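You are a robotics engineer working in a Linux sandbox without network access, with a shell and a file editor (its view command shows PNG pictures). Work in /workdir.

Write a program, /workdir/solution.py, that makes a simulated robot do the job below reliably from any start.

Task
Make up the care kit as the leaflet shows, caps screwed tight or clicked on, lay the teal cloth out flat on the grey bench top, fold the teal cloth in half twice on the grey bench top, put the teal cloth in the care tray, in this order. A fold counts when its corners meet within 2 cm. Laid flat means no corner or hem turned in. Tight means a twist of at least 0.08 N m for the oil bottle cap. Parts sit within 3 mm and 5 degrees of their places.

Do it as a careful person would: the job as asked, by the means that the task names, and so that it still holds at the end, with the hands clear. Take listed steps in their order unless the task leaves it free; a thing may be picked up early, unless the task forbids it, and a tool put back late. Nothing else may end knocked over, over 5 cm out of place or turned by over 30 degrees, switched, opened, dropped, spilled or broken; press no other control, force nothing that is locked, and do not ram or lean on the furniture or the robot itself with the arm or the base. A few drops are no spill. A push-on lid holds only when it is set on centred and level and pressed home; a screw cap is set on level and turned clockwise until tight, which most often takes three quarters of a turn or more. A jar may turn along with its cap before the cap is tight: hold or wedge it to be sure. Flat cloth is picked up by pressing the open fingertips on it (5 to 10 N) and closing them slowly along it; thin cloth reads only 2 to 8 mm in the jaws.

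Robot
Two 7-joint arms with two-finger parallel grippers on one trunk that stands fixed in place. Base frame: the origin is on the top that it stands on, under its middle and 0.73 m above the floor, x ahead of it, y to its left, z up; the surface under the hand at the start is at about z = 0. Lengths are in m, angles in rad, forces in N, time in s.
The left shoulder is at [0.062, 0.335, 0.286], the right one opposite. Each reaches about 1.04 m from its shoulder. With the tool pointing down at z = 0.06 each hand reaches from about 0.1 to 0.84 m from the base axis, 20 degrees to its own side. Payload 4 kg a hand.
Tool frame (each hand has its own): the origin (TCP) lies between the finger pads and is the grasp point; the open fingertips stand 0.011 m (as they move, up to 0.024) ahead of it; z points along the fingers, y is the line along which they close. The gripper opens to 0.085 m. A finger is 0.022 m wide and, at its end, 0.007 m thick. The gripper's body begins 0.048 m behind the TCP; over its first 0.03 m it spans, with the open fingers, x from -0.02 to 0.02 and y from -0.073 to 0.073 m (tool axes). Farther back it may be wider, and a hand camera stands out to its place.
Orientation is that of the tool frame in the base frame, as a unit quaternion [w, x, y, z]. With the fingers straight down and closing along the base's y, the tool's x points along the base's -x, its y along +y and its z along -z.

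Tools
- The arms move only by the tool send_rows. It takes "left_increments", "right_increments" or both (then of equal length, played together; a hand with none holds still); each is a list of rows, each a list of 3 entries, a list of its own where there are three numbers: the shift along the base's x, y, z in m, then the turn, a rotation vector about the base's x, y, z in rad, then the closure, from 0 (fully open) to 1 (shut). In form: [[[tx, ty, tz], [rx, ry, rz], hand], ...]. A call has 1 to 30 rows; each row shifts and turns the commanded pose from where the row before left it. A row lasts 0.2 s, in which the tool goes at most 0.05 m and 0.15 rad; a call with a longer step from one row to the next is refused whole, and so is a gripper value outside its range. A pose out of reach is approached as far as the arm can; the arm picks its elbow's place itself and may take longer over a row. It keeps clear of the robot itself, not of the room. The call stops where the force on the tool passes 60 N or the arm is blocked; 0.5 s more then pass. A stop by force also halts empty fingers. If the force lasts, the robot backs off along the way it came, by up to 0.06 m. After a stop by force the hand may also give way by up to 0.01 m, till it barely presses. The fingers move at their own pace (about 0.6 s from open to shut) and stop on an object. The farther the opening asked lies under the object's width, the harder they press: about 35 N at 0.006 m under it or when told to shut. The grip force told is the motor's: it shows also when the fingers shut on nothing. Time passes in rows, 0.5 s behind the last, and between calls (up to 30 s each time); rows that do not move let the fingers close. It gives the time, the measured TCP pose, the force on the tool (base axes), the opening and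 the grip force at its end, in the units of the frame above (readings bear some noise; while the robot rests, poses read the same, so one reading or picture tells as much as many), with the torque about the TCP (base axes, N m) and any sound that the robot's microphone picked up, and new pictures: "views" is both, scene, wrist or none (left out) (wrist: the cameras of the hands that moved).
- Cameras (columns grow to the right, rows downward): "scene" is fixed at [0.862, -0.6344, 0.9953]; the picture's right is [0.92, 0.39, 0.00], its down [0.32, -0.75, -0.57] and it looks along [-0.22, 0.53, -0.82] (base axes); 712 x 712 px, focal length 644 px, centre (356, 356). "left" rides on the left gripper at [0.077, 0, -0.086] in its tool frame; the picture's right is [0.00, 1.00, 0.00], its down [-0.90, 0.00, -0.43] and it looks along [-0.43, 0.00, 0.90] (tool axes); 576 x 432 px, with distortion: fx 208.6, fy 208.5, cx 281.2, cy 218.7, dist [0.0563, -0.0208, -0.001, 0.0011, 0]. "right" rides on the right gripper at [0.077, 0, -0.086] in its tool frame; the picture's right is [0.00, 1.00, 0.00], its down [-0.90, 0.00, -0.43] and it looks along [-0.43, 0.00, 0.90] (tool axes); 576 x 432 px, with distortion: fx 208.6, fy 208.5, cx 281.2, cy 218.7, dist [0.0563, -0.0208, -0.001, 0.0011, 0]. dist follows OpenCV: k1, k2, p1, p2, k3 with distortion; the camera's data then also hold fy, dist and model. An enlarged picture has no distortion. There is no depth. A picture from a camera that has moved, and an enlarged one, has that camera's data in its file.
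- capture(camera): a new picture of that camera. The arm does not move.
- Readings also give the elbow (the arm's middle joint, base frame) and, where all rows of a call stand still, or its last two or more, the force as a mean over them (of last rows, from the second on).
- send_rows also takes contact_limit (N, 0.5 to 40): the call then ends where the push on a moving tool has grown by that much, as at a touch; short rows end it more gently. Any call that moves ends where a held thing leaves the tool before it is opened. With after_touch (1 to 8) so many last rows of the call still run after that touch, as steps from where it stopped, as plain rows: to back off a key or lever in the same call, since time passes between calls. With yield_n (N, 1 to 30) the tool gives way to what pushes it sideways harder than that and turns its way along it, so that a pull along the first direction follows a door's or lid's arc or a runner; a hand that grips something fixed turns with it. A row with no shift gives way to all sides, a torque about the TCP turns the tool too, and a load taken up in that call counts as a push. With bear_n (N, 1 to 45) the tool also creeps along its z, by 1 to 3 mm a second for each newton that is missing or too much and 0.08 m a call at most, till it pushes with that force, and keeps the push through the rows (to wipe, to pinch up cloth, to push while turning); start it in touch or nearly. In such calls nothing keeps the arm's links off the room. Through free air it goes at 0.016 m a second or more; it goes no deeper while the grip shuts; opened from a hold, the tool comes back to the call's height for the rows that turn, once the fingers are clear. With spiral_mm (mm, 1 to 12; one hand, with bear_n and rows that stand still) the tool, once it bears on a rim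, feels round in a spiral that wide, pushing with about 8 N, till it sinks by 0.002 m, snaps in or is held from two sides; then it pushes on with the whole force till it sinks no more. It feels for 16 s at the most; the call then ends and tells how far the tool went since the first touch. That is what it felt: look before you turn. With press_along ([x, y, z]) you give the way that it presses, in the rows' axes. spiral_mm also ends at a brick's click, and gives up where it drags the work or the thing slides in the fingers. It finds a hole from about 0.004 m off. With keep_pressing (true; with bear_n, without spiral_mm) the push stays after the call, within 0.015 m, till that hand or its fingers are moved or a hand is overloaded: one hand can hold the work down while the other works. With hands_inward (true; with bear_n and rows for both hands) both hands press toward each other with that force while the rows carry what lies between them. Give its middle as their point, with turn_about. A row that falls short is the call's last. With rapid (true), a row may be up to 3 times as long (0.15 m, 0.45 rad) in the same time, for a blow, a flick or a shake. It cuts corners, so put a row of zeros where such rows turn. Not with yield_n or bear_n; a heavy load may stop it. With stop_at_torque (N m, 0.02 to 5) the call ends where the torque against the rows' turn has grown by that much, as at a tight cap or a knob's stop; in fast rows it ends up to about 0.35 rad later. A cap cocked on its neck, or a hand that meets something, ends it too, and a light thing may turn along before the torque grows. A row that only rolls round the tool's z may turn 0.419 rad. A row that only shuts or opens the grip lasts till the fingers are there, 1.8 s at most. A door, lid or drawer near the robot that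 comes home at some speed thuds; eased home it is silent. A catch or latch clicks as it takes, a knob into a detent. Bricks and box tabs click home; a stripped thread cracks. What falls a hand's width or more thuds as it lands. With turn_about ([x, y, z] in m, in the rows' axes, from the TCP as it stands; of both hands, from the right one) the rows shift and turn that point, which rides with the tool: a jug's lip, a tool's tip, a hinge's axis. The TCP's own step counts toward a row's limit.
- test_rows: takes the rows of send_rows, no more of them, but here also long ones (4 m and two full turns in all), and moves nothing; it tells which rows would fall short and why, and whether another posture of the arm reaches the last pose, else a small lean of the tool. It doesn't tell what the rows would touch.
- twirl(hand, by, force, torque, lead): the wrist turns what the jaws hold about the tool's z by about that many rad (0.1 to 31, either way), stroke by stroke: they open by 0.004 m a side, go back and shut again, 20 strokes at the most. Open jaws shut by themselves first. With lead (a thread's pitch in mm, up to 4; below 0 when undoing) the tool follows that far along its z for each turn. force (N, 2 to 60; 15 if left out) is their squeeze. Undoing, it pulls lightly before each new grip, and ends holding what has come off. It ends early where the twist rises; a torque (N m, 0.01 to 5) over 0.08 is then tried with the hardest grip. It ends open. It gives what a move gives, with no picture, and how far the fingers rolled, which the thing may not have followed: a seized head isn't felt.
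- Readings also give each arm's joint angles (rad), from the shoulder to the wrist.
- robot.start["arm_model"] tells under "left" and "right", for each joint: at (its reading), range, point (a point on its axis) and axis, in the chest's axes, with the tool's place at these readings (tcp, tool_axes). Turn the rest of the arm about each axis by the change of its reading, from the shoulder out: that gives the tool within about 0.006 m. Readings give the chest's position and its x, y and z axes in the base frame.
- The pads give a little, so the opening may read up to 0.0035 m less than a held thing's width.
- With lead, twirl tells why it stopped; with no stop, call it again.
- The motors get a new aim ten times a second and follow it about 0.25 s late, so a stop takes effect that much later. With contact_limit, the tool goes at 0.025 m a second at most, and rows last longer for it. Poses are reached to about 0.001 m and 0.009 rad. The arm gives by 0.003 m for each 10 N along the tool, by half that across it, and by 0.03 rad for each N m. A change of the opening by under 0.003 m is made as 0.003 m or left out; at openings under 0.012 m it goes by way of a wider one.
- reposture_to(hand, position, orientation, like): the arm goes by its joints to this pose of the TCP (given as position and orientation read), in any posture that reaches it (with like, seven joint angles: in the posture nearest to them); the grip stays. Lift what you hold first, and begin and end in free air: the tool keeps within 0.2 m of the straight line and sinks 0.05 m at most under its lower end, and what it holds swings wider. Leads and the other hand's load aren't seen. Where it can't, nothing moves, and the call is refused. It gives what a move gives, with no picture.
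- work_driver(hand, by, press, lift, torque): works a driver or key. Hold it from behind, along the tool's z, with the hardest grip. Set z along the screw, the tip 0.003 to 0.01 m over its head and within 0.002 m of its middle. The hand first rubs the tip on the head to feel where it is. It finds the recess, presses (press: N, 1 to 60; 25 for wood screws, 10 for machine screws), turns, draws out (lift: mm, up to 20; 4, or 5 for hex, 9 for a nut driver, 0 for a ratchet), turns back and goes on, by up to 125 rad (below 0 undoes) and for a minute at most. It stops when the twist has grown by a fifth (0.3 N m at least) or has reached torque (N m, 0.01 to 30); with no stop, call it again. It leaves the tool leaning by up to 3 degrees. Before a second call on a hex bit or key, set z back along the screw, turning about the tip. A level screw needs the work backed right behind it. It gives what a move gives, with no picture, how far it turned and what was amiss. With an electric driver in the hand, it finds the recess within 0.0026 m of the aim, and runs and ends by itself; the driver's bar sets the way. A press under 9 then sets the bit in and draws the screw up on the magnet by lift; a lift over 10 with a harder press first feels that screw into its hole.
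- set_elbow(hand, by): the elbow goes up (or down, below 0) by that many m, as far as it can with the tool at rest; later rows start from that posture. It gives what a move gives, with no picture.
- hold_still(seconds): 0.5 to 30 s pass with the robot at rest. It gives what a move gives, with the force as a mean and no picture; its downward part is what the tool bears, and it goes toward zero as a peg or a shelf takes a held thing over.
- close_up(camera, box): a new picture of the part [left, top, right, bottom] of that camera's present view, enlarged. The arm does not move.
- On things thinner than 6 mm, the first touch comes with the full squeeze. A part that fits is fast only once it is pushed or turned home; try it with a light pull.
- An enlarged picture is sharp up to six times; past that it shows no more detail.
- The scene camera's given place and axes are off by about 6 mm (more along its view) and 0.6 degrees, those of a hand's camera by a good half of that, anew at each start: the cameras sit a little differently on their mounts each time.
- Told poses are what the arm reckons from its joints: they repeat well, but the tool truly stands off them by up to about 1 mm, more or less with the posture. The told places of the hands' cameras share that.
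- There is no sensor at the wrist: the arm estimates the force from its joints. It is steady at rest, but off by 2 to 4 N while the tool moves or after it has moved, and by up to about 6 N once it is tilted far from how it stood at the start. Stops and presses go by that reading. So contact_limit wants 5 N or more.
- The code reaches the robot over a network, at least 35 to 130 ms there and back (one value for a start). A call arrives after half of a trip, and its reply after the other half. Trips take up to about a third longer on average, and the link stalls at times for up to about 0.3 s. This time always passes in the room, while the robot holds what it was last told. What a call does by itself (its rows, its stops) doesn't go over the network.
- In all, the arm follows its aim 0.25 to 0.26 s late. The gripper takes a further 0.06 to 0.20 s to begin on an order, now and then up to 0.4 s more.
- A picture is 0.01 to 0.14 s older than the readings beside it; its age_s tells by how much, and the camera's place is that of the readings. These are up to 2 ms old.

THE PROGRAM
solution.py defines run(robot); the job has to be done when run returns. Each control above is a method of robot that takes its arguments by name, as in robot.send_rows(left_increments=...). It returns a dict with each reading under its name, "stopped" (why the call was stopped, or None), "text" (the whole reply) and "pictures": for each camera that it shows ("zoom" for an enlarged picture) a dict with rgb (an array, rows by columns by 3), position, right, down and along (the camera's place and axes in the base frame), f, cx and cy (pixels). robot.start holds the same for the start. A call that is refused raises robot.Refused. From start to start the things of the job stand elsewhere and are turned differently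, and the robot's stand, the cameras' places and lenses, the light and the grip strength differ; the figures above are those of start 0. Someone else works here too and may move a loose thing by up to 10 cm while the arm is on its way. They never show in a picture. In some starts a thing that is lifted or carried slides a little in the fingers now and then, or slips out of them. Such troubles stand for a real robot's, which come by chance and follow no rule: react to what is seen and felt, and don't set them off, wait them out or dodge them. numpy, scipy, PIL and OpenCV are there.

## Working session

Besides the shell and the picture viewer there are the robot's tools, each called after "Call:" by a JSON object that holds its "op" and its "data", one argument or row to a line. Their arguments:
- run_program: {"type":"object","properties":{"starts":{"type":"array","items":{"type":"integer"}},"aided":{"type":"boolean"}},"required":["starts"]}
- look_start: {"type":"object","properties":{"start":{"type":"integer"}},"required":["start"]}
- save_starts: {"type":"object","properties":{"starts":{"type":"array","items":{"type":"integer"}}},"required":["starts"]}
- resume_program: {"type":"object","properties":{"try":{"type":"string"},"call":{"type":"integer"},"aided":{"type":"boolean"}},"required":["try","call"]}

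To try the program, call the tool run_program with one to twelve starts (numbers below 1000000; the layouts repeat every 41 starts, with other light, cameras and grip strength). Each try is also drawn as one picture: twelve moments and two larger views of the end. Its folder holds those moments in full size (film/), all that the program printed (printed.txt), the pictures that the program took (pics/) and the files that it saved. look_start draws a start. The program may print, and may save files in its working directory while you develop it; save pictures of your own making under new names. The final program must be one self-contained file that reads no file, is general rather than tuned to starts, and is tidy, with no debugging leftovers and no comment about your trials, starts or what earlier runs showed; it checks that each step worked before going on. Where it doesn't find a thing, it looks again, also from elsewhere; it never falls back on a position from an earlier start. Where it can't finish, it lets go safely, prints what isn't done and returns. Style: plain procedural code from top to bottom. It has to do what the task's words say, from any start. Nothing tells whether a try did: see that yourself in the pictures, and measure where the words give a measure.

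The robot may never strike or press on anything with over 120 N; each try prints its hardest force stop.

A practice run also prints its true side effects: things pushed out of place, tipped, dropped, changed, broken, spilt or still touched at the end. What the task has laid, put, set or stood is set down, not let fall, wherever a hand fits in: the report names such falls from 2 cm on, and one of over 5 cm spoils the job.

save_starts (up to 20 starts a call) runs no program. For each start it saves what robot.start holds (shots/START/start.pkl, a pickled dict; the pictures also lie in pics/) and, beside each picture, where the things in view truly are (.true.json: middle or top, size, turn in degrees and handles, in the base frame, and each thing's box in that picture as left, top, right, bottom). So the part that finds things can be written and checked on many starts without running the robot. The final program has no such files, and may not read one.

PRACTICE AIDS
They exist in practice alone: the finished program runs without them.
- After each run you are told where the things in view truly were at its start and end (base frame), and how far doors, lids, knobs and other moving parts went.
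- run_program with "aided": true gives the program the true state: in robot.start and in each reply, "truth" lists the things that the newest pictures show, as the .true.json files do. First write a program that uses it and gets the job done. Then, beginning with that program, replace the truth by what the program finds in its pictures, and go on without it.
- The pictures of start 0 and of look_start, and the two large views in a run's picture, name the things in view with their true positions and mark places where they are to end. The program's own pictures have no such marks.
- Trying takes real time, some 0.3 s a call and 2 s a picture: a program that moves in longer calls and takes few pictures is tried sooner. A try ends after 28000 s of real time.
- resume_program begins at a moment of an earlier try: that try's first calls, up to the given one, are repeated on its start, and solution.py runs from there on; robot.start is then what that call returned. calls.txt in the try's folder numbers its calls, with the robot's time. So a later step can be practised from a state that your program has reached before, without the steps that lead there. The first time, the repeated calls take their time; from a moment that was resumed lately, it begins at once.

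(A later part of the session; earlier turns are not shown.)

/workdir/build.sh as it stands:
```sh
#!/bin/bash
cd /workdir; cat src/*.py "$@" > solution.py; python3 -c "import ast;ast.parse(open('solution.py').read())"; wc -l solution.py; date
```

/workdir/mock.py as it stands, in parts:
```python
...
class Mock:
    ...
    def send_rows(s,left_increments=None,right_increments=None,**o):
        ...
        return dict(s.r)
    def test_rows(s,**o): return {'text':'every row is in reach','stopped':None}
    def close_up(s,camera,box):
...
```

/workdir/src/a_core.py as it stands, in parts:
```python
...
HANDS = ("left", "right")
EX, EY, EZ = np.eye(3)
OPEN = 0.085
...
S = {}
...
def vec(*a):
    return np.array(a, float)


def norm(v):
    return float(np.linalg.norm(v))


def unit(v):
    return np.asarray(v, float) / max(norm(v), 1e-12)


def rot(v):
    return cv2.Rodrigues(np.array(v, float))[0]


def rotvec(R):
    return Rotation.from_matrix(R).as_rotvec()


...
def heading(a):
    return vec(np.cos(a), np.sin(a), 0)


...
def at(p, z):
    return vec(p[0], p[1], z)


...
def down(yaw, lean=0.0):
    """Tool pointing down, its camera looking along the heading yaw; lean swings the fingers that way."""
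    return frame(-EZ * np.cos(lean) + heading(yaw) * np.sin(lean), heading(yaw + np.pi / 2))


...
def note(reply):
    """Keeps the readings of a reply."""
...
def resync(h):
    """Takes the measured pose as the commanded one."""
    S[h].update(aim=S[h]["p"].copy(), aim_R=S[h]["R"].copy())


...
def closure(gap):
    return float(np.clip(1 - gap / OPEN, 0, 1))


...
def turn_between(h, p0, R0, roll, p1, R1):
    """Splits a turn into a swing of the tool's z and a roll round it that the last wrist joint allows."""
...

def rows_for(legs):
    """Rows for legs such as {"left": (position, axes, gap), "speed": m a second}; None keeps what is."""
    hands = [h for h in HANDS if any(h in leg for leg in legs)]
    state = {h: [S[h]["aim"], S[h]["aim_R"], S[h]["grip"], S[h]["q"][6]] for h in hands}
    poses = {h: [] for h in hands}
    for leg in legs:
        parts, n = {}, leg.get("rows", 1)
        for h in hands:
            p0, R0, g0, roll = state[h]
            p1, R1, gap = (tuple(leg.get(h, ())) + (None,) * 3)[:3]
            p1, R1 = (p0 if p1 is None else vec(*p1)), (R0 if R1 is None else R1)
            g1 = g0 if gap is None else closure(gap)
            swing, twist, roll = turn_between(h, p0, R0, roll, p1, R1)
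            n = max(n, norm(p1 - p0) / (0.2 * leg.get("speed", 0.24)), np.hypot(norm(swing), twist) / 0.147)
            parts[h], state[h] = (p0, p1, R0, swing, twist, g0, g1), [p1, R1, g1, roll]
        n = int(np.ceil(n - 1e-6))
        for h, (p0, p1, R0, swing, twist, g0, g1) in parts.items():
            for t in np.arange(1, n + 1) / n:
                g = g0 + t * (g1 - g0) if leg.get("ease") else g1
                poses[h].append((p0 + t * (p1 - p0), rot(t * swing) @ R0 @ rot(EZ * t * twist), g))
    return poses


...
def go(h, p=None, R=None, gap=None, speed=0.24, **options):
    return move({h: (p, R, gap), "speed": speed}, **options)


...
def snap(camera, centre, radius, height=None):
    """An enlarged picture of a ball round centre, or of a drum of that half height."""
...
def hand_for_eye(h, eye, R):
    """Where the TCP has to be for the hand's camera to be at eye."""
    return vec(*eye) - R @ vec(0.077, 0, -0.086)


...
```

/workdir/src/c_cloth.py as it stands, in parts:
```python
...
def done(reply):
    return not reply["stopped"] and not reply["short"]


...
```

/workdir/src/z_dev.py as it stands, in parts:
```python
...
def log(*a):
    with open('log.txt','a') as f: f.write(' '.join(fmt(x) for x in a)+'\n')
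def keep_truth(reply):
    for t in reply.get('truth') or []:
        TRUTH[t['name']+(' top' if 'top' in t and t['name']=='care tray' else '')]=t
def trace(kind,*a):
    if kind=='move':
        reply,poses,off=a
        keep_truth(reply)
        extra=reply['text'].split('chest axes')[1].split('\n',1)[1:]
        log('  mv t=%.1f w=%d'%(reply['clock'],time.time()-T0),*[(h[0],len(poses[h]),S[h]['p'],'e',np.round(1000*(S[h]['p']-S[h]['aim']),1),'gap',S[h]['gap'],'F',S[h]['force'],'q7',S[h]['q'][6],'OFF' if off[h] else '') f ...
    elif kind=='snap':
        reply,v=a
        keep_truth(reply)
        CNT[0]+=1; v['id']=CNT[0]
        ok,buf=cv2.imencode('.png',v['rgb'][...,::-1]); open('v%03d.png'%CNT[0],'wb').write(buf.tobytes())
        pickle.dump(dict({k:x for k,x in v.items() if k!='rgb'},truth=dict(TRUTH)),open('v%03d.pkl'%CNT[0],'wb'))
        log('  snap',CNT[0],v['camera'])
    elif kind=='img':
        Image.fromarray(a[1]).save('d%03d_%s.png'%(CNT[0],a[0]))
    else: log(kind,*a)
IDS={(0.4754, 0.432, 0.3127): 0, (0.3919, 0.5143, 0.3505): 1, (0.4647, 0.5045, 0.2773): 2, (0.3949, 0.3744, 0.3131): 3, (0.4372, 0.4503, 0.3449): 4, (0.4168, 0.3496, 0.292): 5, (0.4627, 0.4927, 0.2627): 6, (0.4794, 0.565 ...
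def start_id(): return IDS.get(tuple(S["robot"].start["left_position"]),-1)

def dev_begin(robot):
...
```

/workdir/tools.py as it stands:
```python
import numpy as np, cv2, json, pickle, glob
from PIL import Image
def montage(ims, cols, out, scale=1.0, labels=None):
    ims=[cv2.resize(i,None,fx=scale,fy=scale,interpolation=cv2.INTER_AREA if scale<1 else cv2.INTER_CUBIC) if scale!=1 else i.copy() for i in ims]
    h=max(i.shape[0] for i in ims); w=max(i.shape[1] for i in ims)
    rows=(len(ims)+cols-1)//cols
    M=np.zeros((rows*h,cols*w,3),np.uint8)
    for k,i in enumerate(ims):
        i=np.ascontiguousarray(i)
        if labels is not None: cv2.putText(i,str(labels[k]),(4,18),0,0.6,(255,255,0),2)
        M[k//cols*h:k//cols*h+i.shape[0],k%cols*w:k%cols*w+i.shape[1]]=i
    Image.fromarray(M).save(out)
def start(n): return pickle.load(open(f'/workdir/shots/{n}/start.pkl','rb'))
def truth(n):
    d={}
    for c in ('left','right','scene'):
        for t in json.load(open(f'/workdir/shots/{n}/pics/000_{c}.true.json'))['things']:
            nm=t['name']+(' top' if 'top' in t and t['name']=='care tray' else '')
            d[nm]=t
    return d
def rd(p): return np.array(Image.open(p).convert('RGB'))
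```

View /workdir/tmp/m.png

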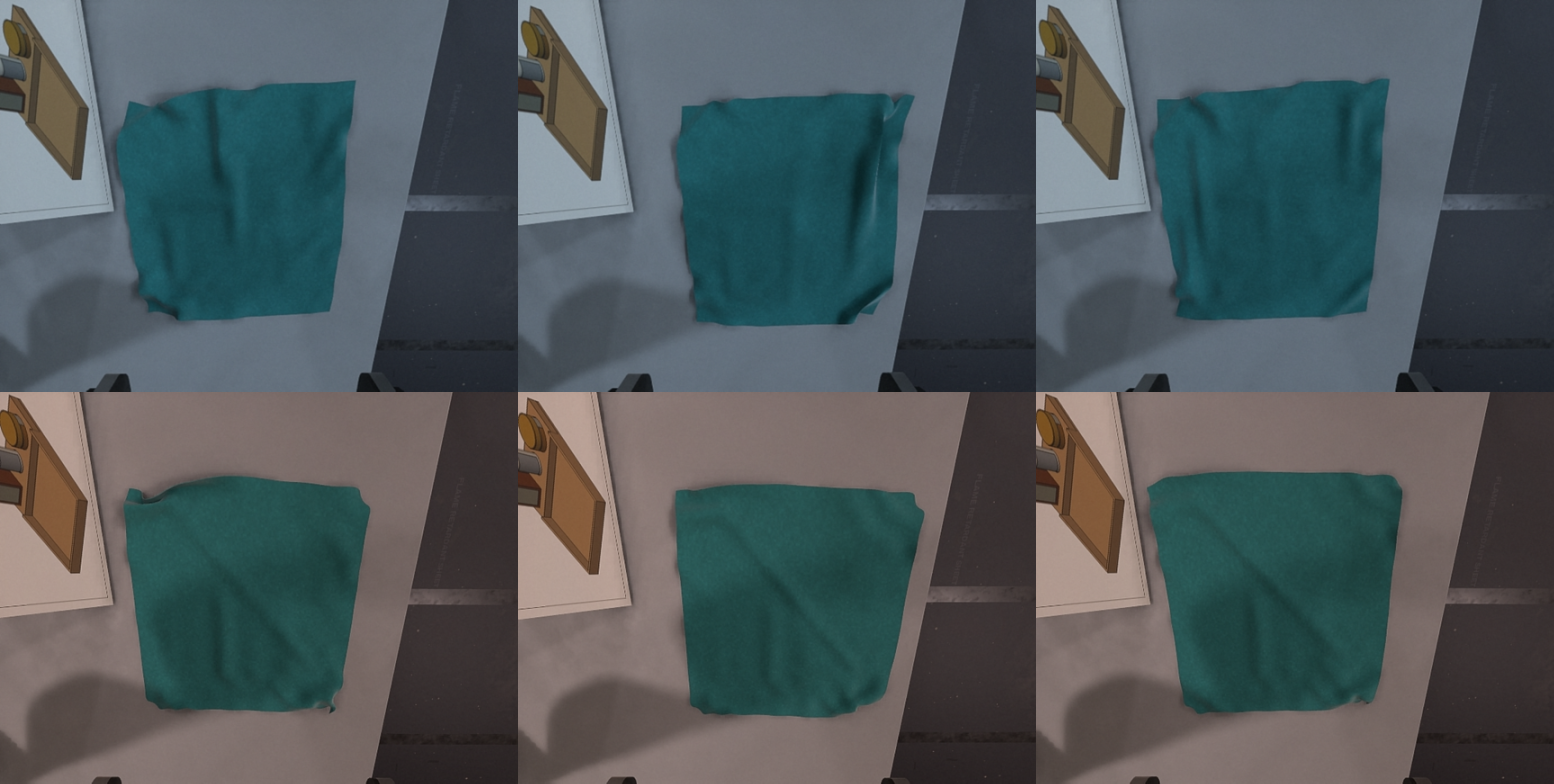

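```bash
cd /workdir; python3 - <<'E'
from tools import *
r=pickle.load(open('runs/005_start4/rec.pkl','rb'))
for e in r: print(e['name'],e['cam'],e['pic']['rgb'].shape,np.round(e['pic']['position'],3),np.round(e['pic']['along'],2),round(e['pic']['f']),type(e['hand']))
print(r[0]['hand'])
montage([e['pic']['rgb'] for e in r if e['cam']!='scene'][:9],3,'tmp/m.png',0.9)
E
```

```text
a left (432, 576, 3) [0.523 0.449 0.368] [ 0.43  0.   -0.9 ] 209 <class 'dict'>
a2 left (435, 576, 3) [0.523 0.449 0.368] [ 0.43  0.   -0.9 ] 386 <class 'dict'>
b left (432, 576, 3) [0.541 0.536 0.288] [-0.   -0.43 -0.9 ] 209 <class 'dict'>
b2 left (435, 576, 3) [0.541 0.536 0.287] [-0.   -0.43 -0.9 ] 385 <class 'dict'>
c left (432, 576, 3) [0.521 0.315 0.287] [-0.   -0.43 -0.9 ] 209 <class 'dict'>
c2 left (435, 576, 3) [0.52  0.315 0.287] [ 0.   -0.43 -0.9 ] 385 <class 'dict'>
d left (432, 576, 3) [0.537 0.329 0.287] [-0.43  0.   -0.9 ] 209 <class 'dict'>
d2 left (435, 576, 3) [0.537 0.329 0.287] [-0.43 -0.   -0.9 ] 385 <class 'dict'>
e left (432, 576, 3) [0.556 0.52  0.286] [-0.43 -0.   -0.9 ] 209 <class 'dict'>
e2 left (435, 576, 3) [0.557 0.52  0.286] [-0.43 -0.   -0.9 ] 385 <class 'dict'>
{'p': array([0.5998, 0.4501, 0.2806]), 'R': array([[-0.999996  ,  0.00199799,  0.00200199],
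       [ 0.00200199,  0.999996  ,  0.00199799],
       [-0.00199799,  0.00200199, -0.999996  ]]), 'gap': 0.0853}
```

View /workdir/tmp/m.png

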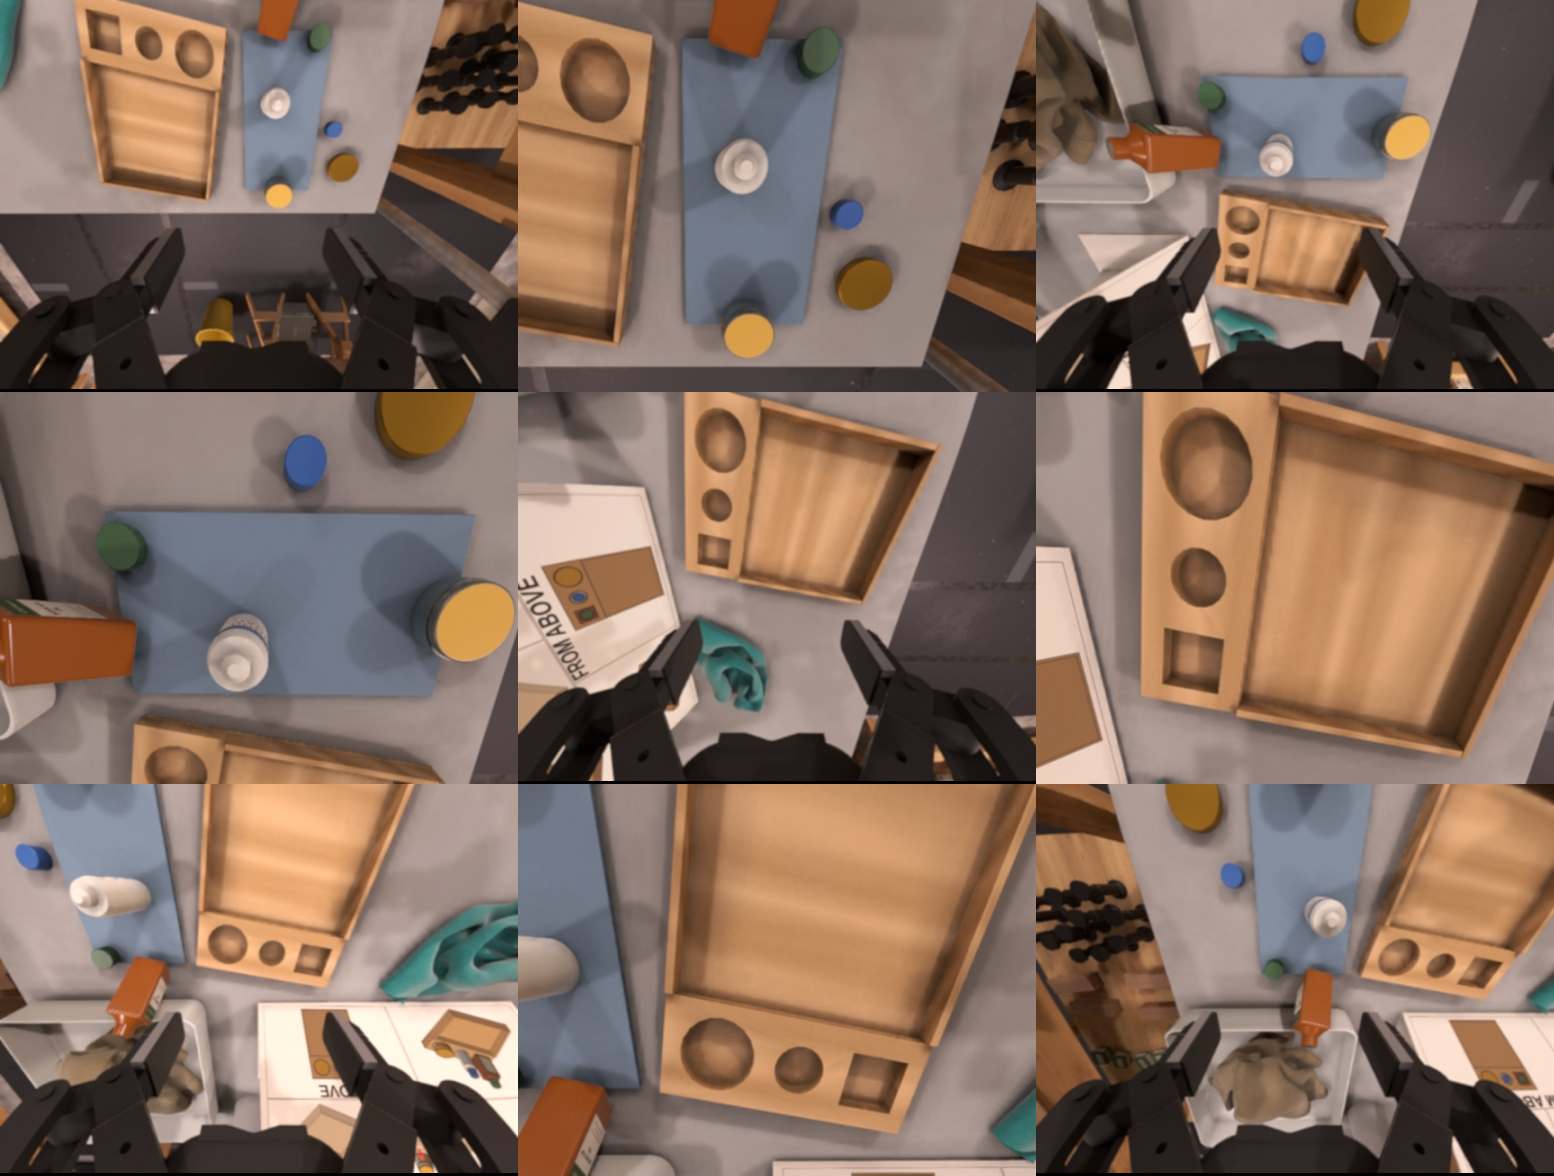

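```bash
cd /workdir; python3 - <<'E'
from tools import *
r=pickle.load(open('runs/005_start4/rec.pkl','rb'))
print({k:v for k,v in r[3]['pic'].items() if k!='rgb'})
for n in (0,3,5,29,18): print(n,start(n)['left_joint angles'],start(n)['left_position'],start(n)['left_orientation'])
s=open('src/a_core.py').read()
a=s.index('def rows_for'); b=s.index('def go(')
s=s[:a]+'''def rows_for(legs, coarse=False):
    """Poses for legs such as {"left": (position, axes, gap), "speed": m a second}; None keeps what is."""
    hands = [h for h in HANDS if any(h in leg for leg in legs)]
    state = {h: [S[h]["aim"], S[h]["aim_R"], S[h]["grip"], S[h]["q"][6]] for h in hands}
    poses = {h: [] for h in hands}
    for leg in legs:
        parts, n = {}, leg.get("rows", 1)
        for h in hands:
            p0, R0, g0, roll = state[h]
            p1, R1, gap = (tuple(leg.get(h, ())) + (None,) * 3)[:3]
            p1, R1 = (p0 if p1 is None else vec(*p1)), (R0 if R1 is None else R1)
            g1 = g0 if gap is None else closure(gap)
            swing, twist, roll = turn_between(h, p0, R0, roll, p1, R1)
            n = max(n, norm(p1 - p0) / (0.2 * leg.get("speed", 0.24)), np.hypot(norm(swing), twist) / 0.147)
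            parts[h], state[h] = (p0, p1, R0, swing, twist, g0, g1), [p1, R1, g1, roll]
        n = int(np.ceil(min(n / 6, 4) if coarse else n - 1e-6))
        for h, (p0, p1, R0, swing, twist, g0, g1) in parts.items():
            for t in np.arange(1, n + 1) / n:
                g = g0 + t * (g1 - g0) if leg.get("ease") else g1
                poses[h].append((p0 + t * (p1 - p0), rot(t * swing) @ R0 @ rot(EZ * t * twist), g))
    return poses


def increments(poses):
    rows = {}
    for h, path in poses.items():
        before = [(S[h]["aim"], S[h]["aim_R"], 0)] + path
        rows[h + "_increments"] = [[(p - p0).tolist(), rotvec(R @ R0.T).tolist(), float(np.clip(g, 0, 1))]
                                   for (p0, R0, _), (p, R, g) in zip(before, path)]
    return rows


def reachable(*legs):
    try:
        text = S["robot"].test_rows(**increments(rows_for(legs, coarse=True)))["text"]
    except S["robot"].Refused as refusal:
        text = "fall short " + str(refusal)
    trace("test", text)
    return "fall short" not in text


def miss(h):
    """How far the hand is from its commanded pose, a turn counting as the way it makes 0.15 m off."""
    return max(norm(S[h]["p"] - S[h]["aim"]), 0.15 * norm(rotvec(S[h]["R"] @ S[h]["aim_R"].T)))


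def move(*legs, **options):
    """Plays the legs one after the other; gives the last reply, with "done" if nothing stopped them."""
    poses = rows_for(legs)
    count = len(next(iter(poses.values())))
    for first in range(0, count, 30):
        part = {h: path[first:first + 30] for h, path in poses.items()}
        reply = note(S["robot"].send_rows(**increments(part), **options))
        for h, path in part.items():
            S[h].update(zip(("aim", "aim_R", "grip"), path[-1]))
        if not reply["stopped"] and "bear_n" not in options and max(map(miss, part)) > 0.003:
            reply = note(S["robot"].send_rows(**increments({h: path[-1:] for h, path in part.items()})))
        reply["done"] = not reply["stopped"] and ("bear_n" in options or max(map(miss, part)) < 0.014)
        trace("move", reply, poses)
        for h in part:
            if reply["stopped"] or "bear_n" in options or (miss(h) > 0.002 and norm(S[h]["force"]) < 8):
                resync(h)
        if not reply["done"]:
            break
    return reply


'''+s[b:]
open('src/a_core.py','w').write(s)
d=open('src/z_dev.py').read()
d=d.replace("reply,poses,off=a","reply,poses=a; off={h:miss(h)>0.014 for h in poses}").replace("*[e[:400] for e in extra])","*[e[:400].replace('\\n',' ') for e in extra if not e.startswith('stops so far') or reply['stopped']])")
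d=d.replace("    elif kind=='img':","    elif kind=='test':\n        if 'every row' not in a[0]: log('  test',a[0][:330].replace('\\n',' '))\n    elif kind=='img':")
open('src/z_dev.py','w').write(d)
c=open('src/c_cloth.py').read()
c=c.replace('''return not reply["stopped"] and not reply["short"]''','return reply["done"]')
open('src/c_cloth.py','w').write(c)
E
cat > exp/k1.py <<'E'
def eye_to(h,eye,R,gap=OPEN):
    return move({h:(hand_for_eye(h,eye,R),R,gap)})
def run(robot):
    dev_begin(robot); sid=S['sid']; h='left'
    move({'right':([0.42,-0.25,0.33],),'left':(at(S[h]['p'],0.33),)})
    if abs(S[h]['q'][0]-0.5)>0.8 or S[h]['q'][6]>0:
        R=down(-np.pi); x,y,z,w=Rotation.from_matrix(R).as_quat()
        r=note(robot.reposture_to(hand=h,position=[0.5,0.42,0.33],orientation=[w,x,y,z],like=[0.4,0.4,0.5,1.5,-0.2,1.3,0.3])); resync(h); log(r['text'][-300:],S[h]['q'])
    for eye,yaw in (((0.47,0.42,0.40),0),((0.53,0.55,0.40),-np.pi/2),((0.60,0.42,0.40),-np.pi),((0.53,0.27,0.40),-1.5*np.pi)):
        eye_to(h,eye,down(yaw)); log('Q',S[h]['q']); v=snap(h,vec(0.55,0.42,0.0),0.28,0.0)
        for c in ('left','scene','right'):
            if not yaw: keep_truth(robot.capture(camera=c))
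    t=TRUTH['care tray']; c=at(t['centre'],0.03)-0.095*unit(at(vec(*TRUTH['care tray top']['top'])-t['centre'],0))
    for yaw in (-1.5*np.pi,-np.pi/2):
        eye_to(h,at(c-0.04*heading(yaw),0.25),down(yaw)); snap(h,c,0.11,0.0)
    for yaw in (-np.pi/2,-np.pi*1.1):
      for name in ('worktop oil bottle','wood soap bottle','beeswax tin','oil bottle cap','soap bottle cap','beeswax tin lid'):
        t=TRUTH[name]; c=vec(*t['centre'])
        eye=at(c-0.06*heading(yaw),0.26); eye[0]=min(eye[0],0.63); eye[1]=min(eye[1],0.60)
        eye_to(h,eye,down(yaw)); snap(h,c,0.55*norm(t['size'])+0.008)
    if sid==7:
        for yaw,eye in ((-np.pi/2,(0.54,0.74,0.2)),):
            R=down(-1.5*np.pi,0.9); eye_to(h,(0.54,0.33,0.3),down(-1.5*np.pi)); eye_to(h,(0.54,0.22,0.2),down(-1.5*np.pi,0.5)); 
            for name in ('worktop oil bottle','wood soap bottle','beeswax tin'):
                t=TRUTH[name]; snap(h,vec(*t['centre']),0.55*norm(t['size']))
    R=down(-np.pi); eye_to(h,(0.58,0.5,0.42),R)
    h='right'
    for eye,yaw in (((0.44,0.12,0.34),0),((0.52,0.10,0.30),-1.5*np.pi),((0.57,0.15,0.34),-np.pi)):
        eye_to(h,eye,down(yaw)); snap(h,at(TRUTH['care tray']['centre'],0.02),0.18,0.0)
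    if sid==7: snap(h,vec(0.27,0.11,0.13),0.25); snap(h,vec(0.30,0.18,0.08),0.09)
E
./build.sh exp/k1.py; sed -i 's/    def test_rows/    def capture(s,camera): return dict(s.r)\n    def test_rows/' mock.py
```

```text
{'position': array([0.5408, 0.5356, 0.2874]), 'right': array([ 1.    ,  0.0027, -0.0045]), 'down': array([ 0.0043, -0.9027,  0.4302]), 'along': array([-0.003 , -0.4302, -0.9027]), 'f': 385.0, 'cx': 290.7, 'cy': 374.4, 'age_s': 0.044}
0 [0.414, 0.375, 0.953, 1.518, -0.307, 1.405, -2.585] [0.4754, 0.432, 0.3127] [0.001, 0.0, 1.0, 0.0]
3 [1.89, -0.677, 1.293, 1.782, 0.648, 1.574, 2.475] [0.3949, 0.3744, 0.3131] [0.001, -0.001, 1.0, 0.0]
5 [2.012, -0.653, 1.428, 1.784, 0.649, 1.487, 2.456] [0.4168, 0.3496, 0.292] [0.001, -0.001, 1.0, 0.0]
29 [1.894, -0.639, 1.286, 1.705, 0.611, 1.628, 2.508] [0.3978, 0.3708, 0.3398] [0.001, -0.002, 1.0, 0.0]
18 [-0.881, 0.454, 0.393, 1.492, -0.18, 1.23, -1.843] [0.2601, 0.7613, 0.2477] [0.0, 0.0, 1.0, 0.0]
658 solution.py
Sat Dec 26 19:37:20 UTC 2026
```

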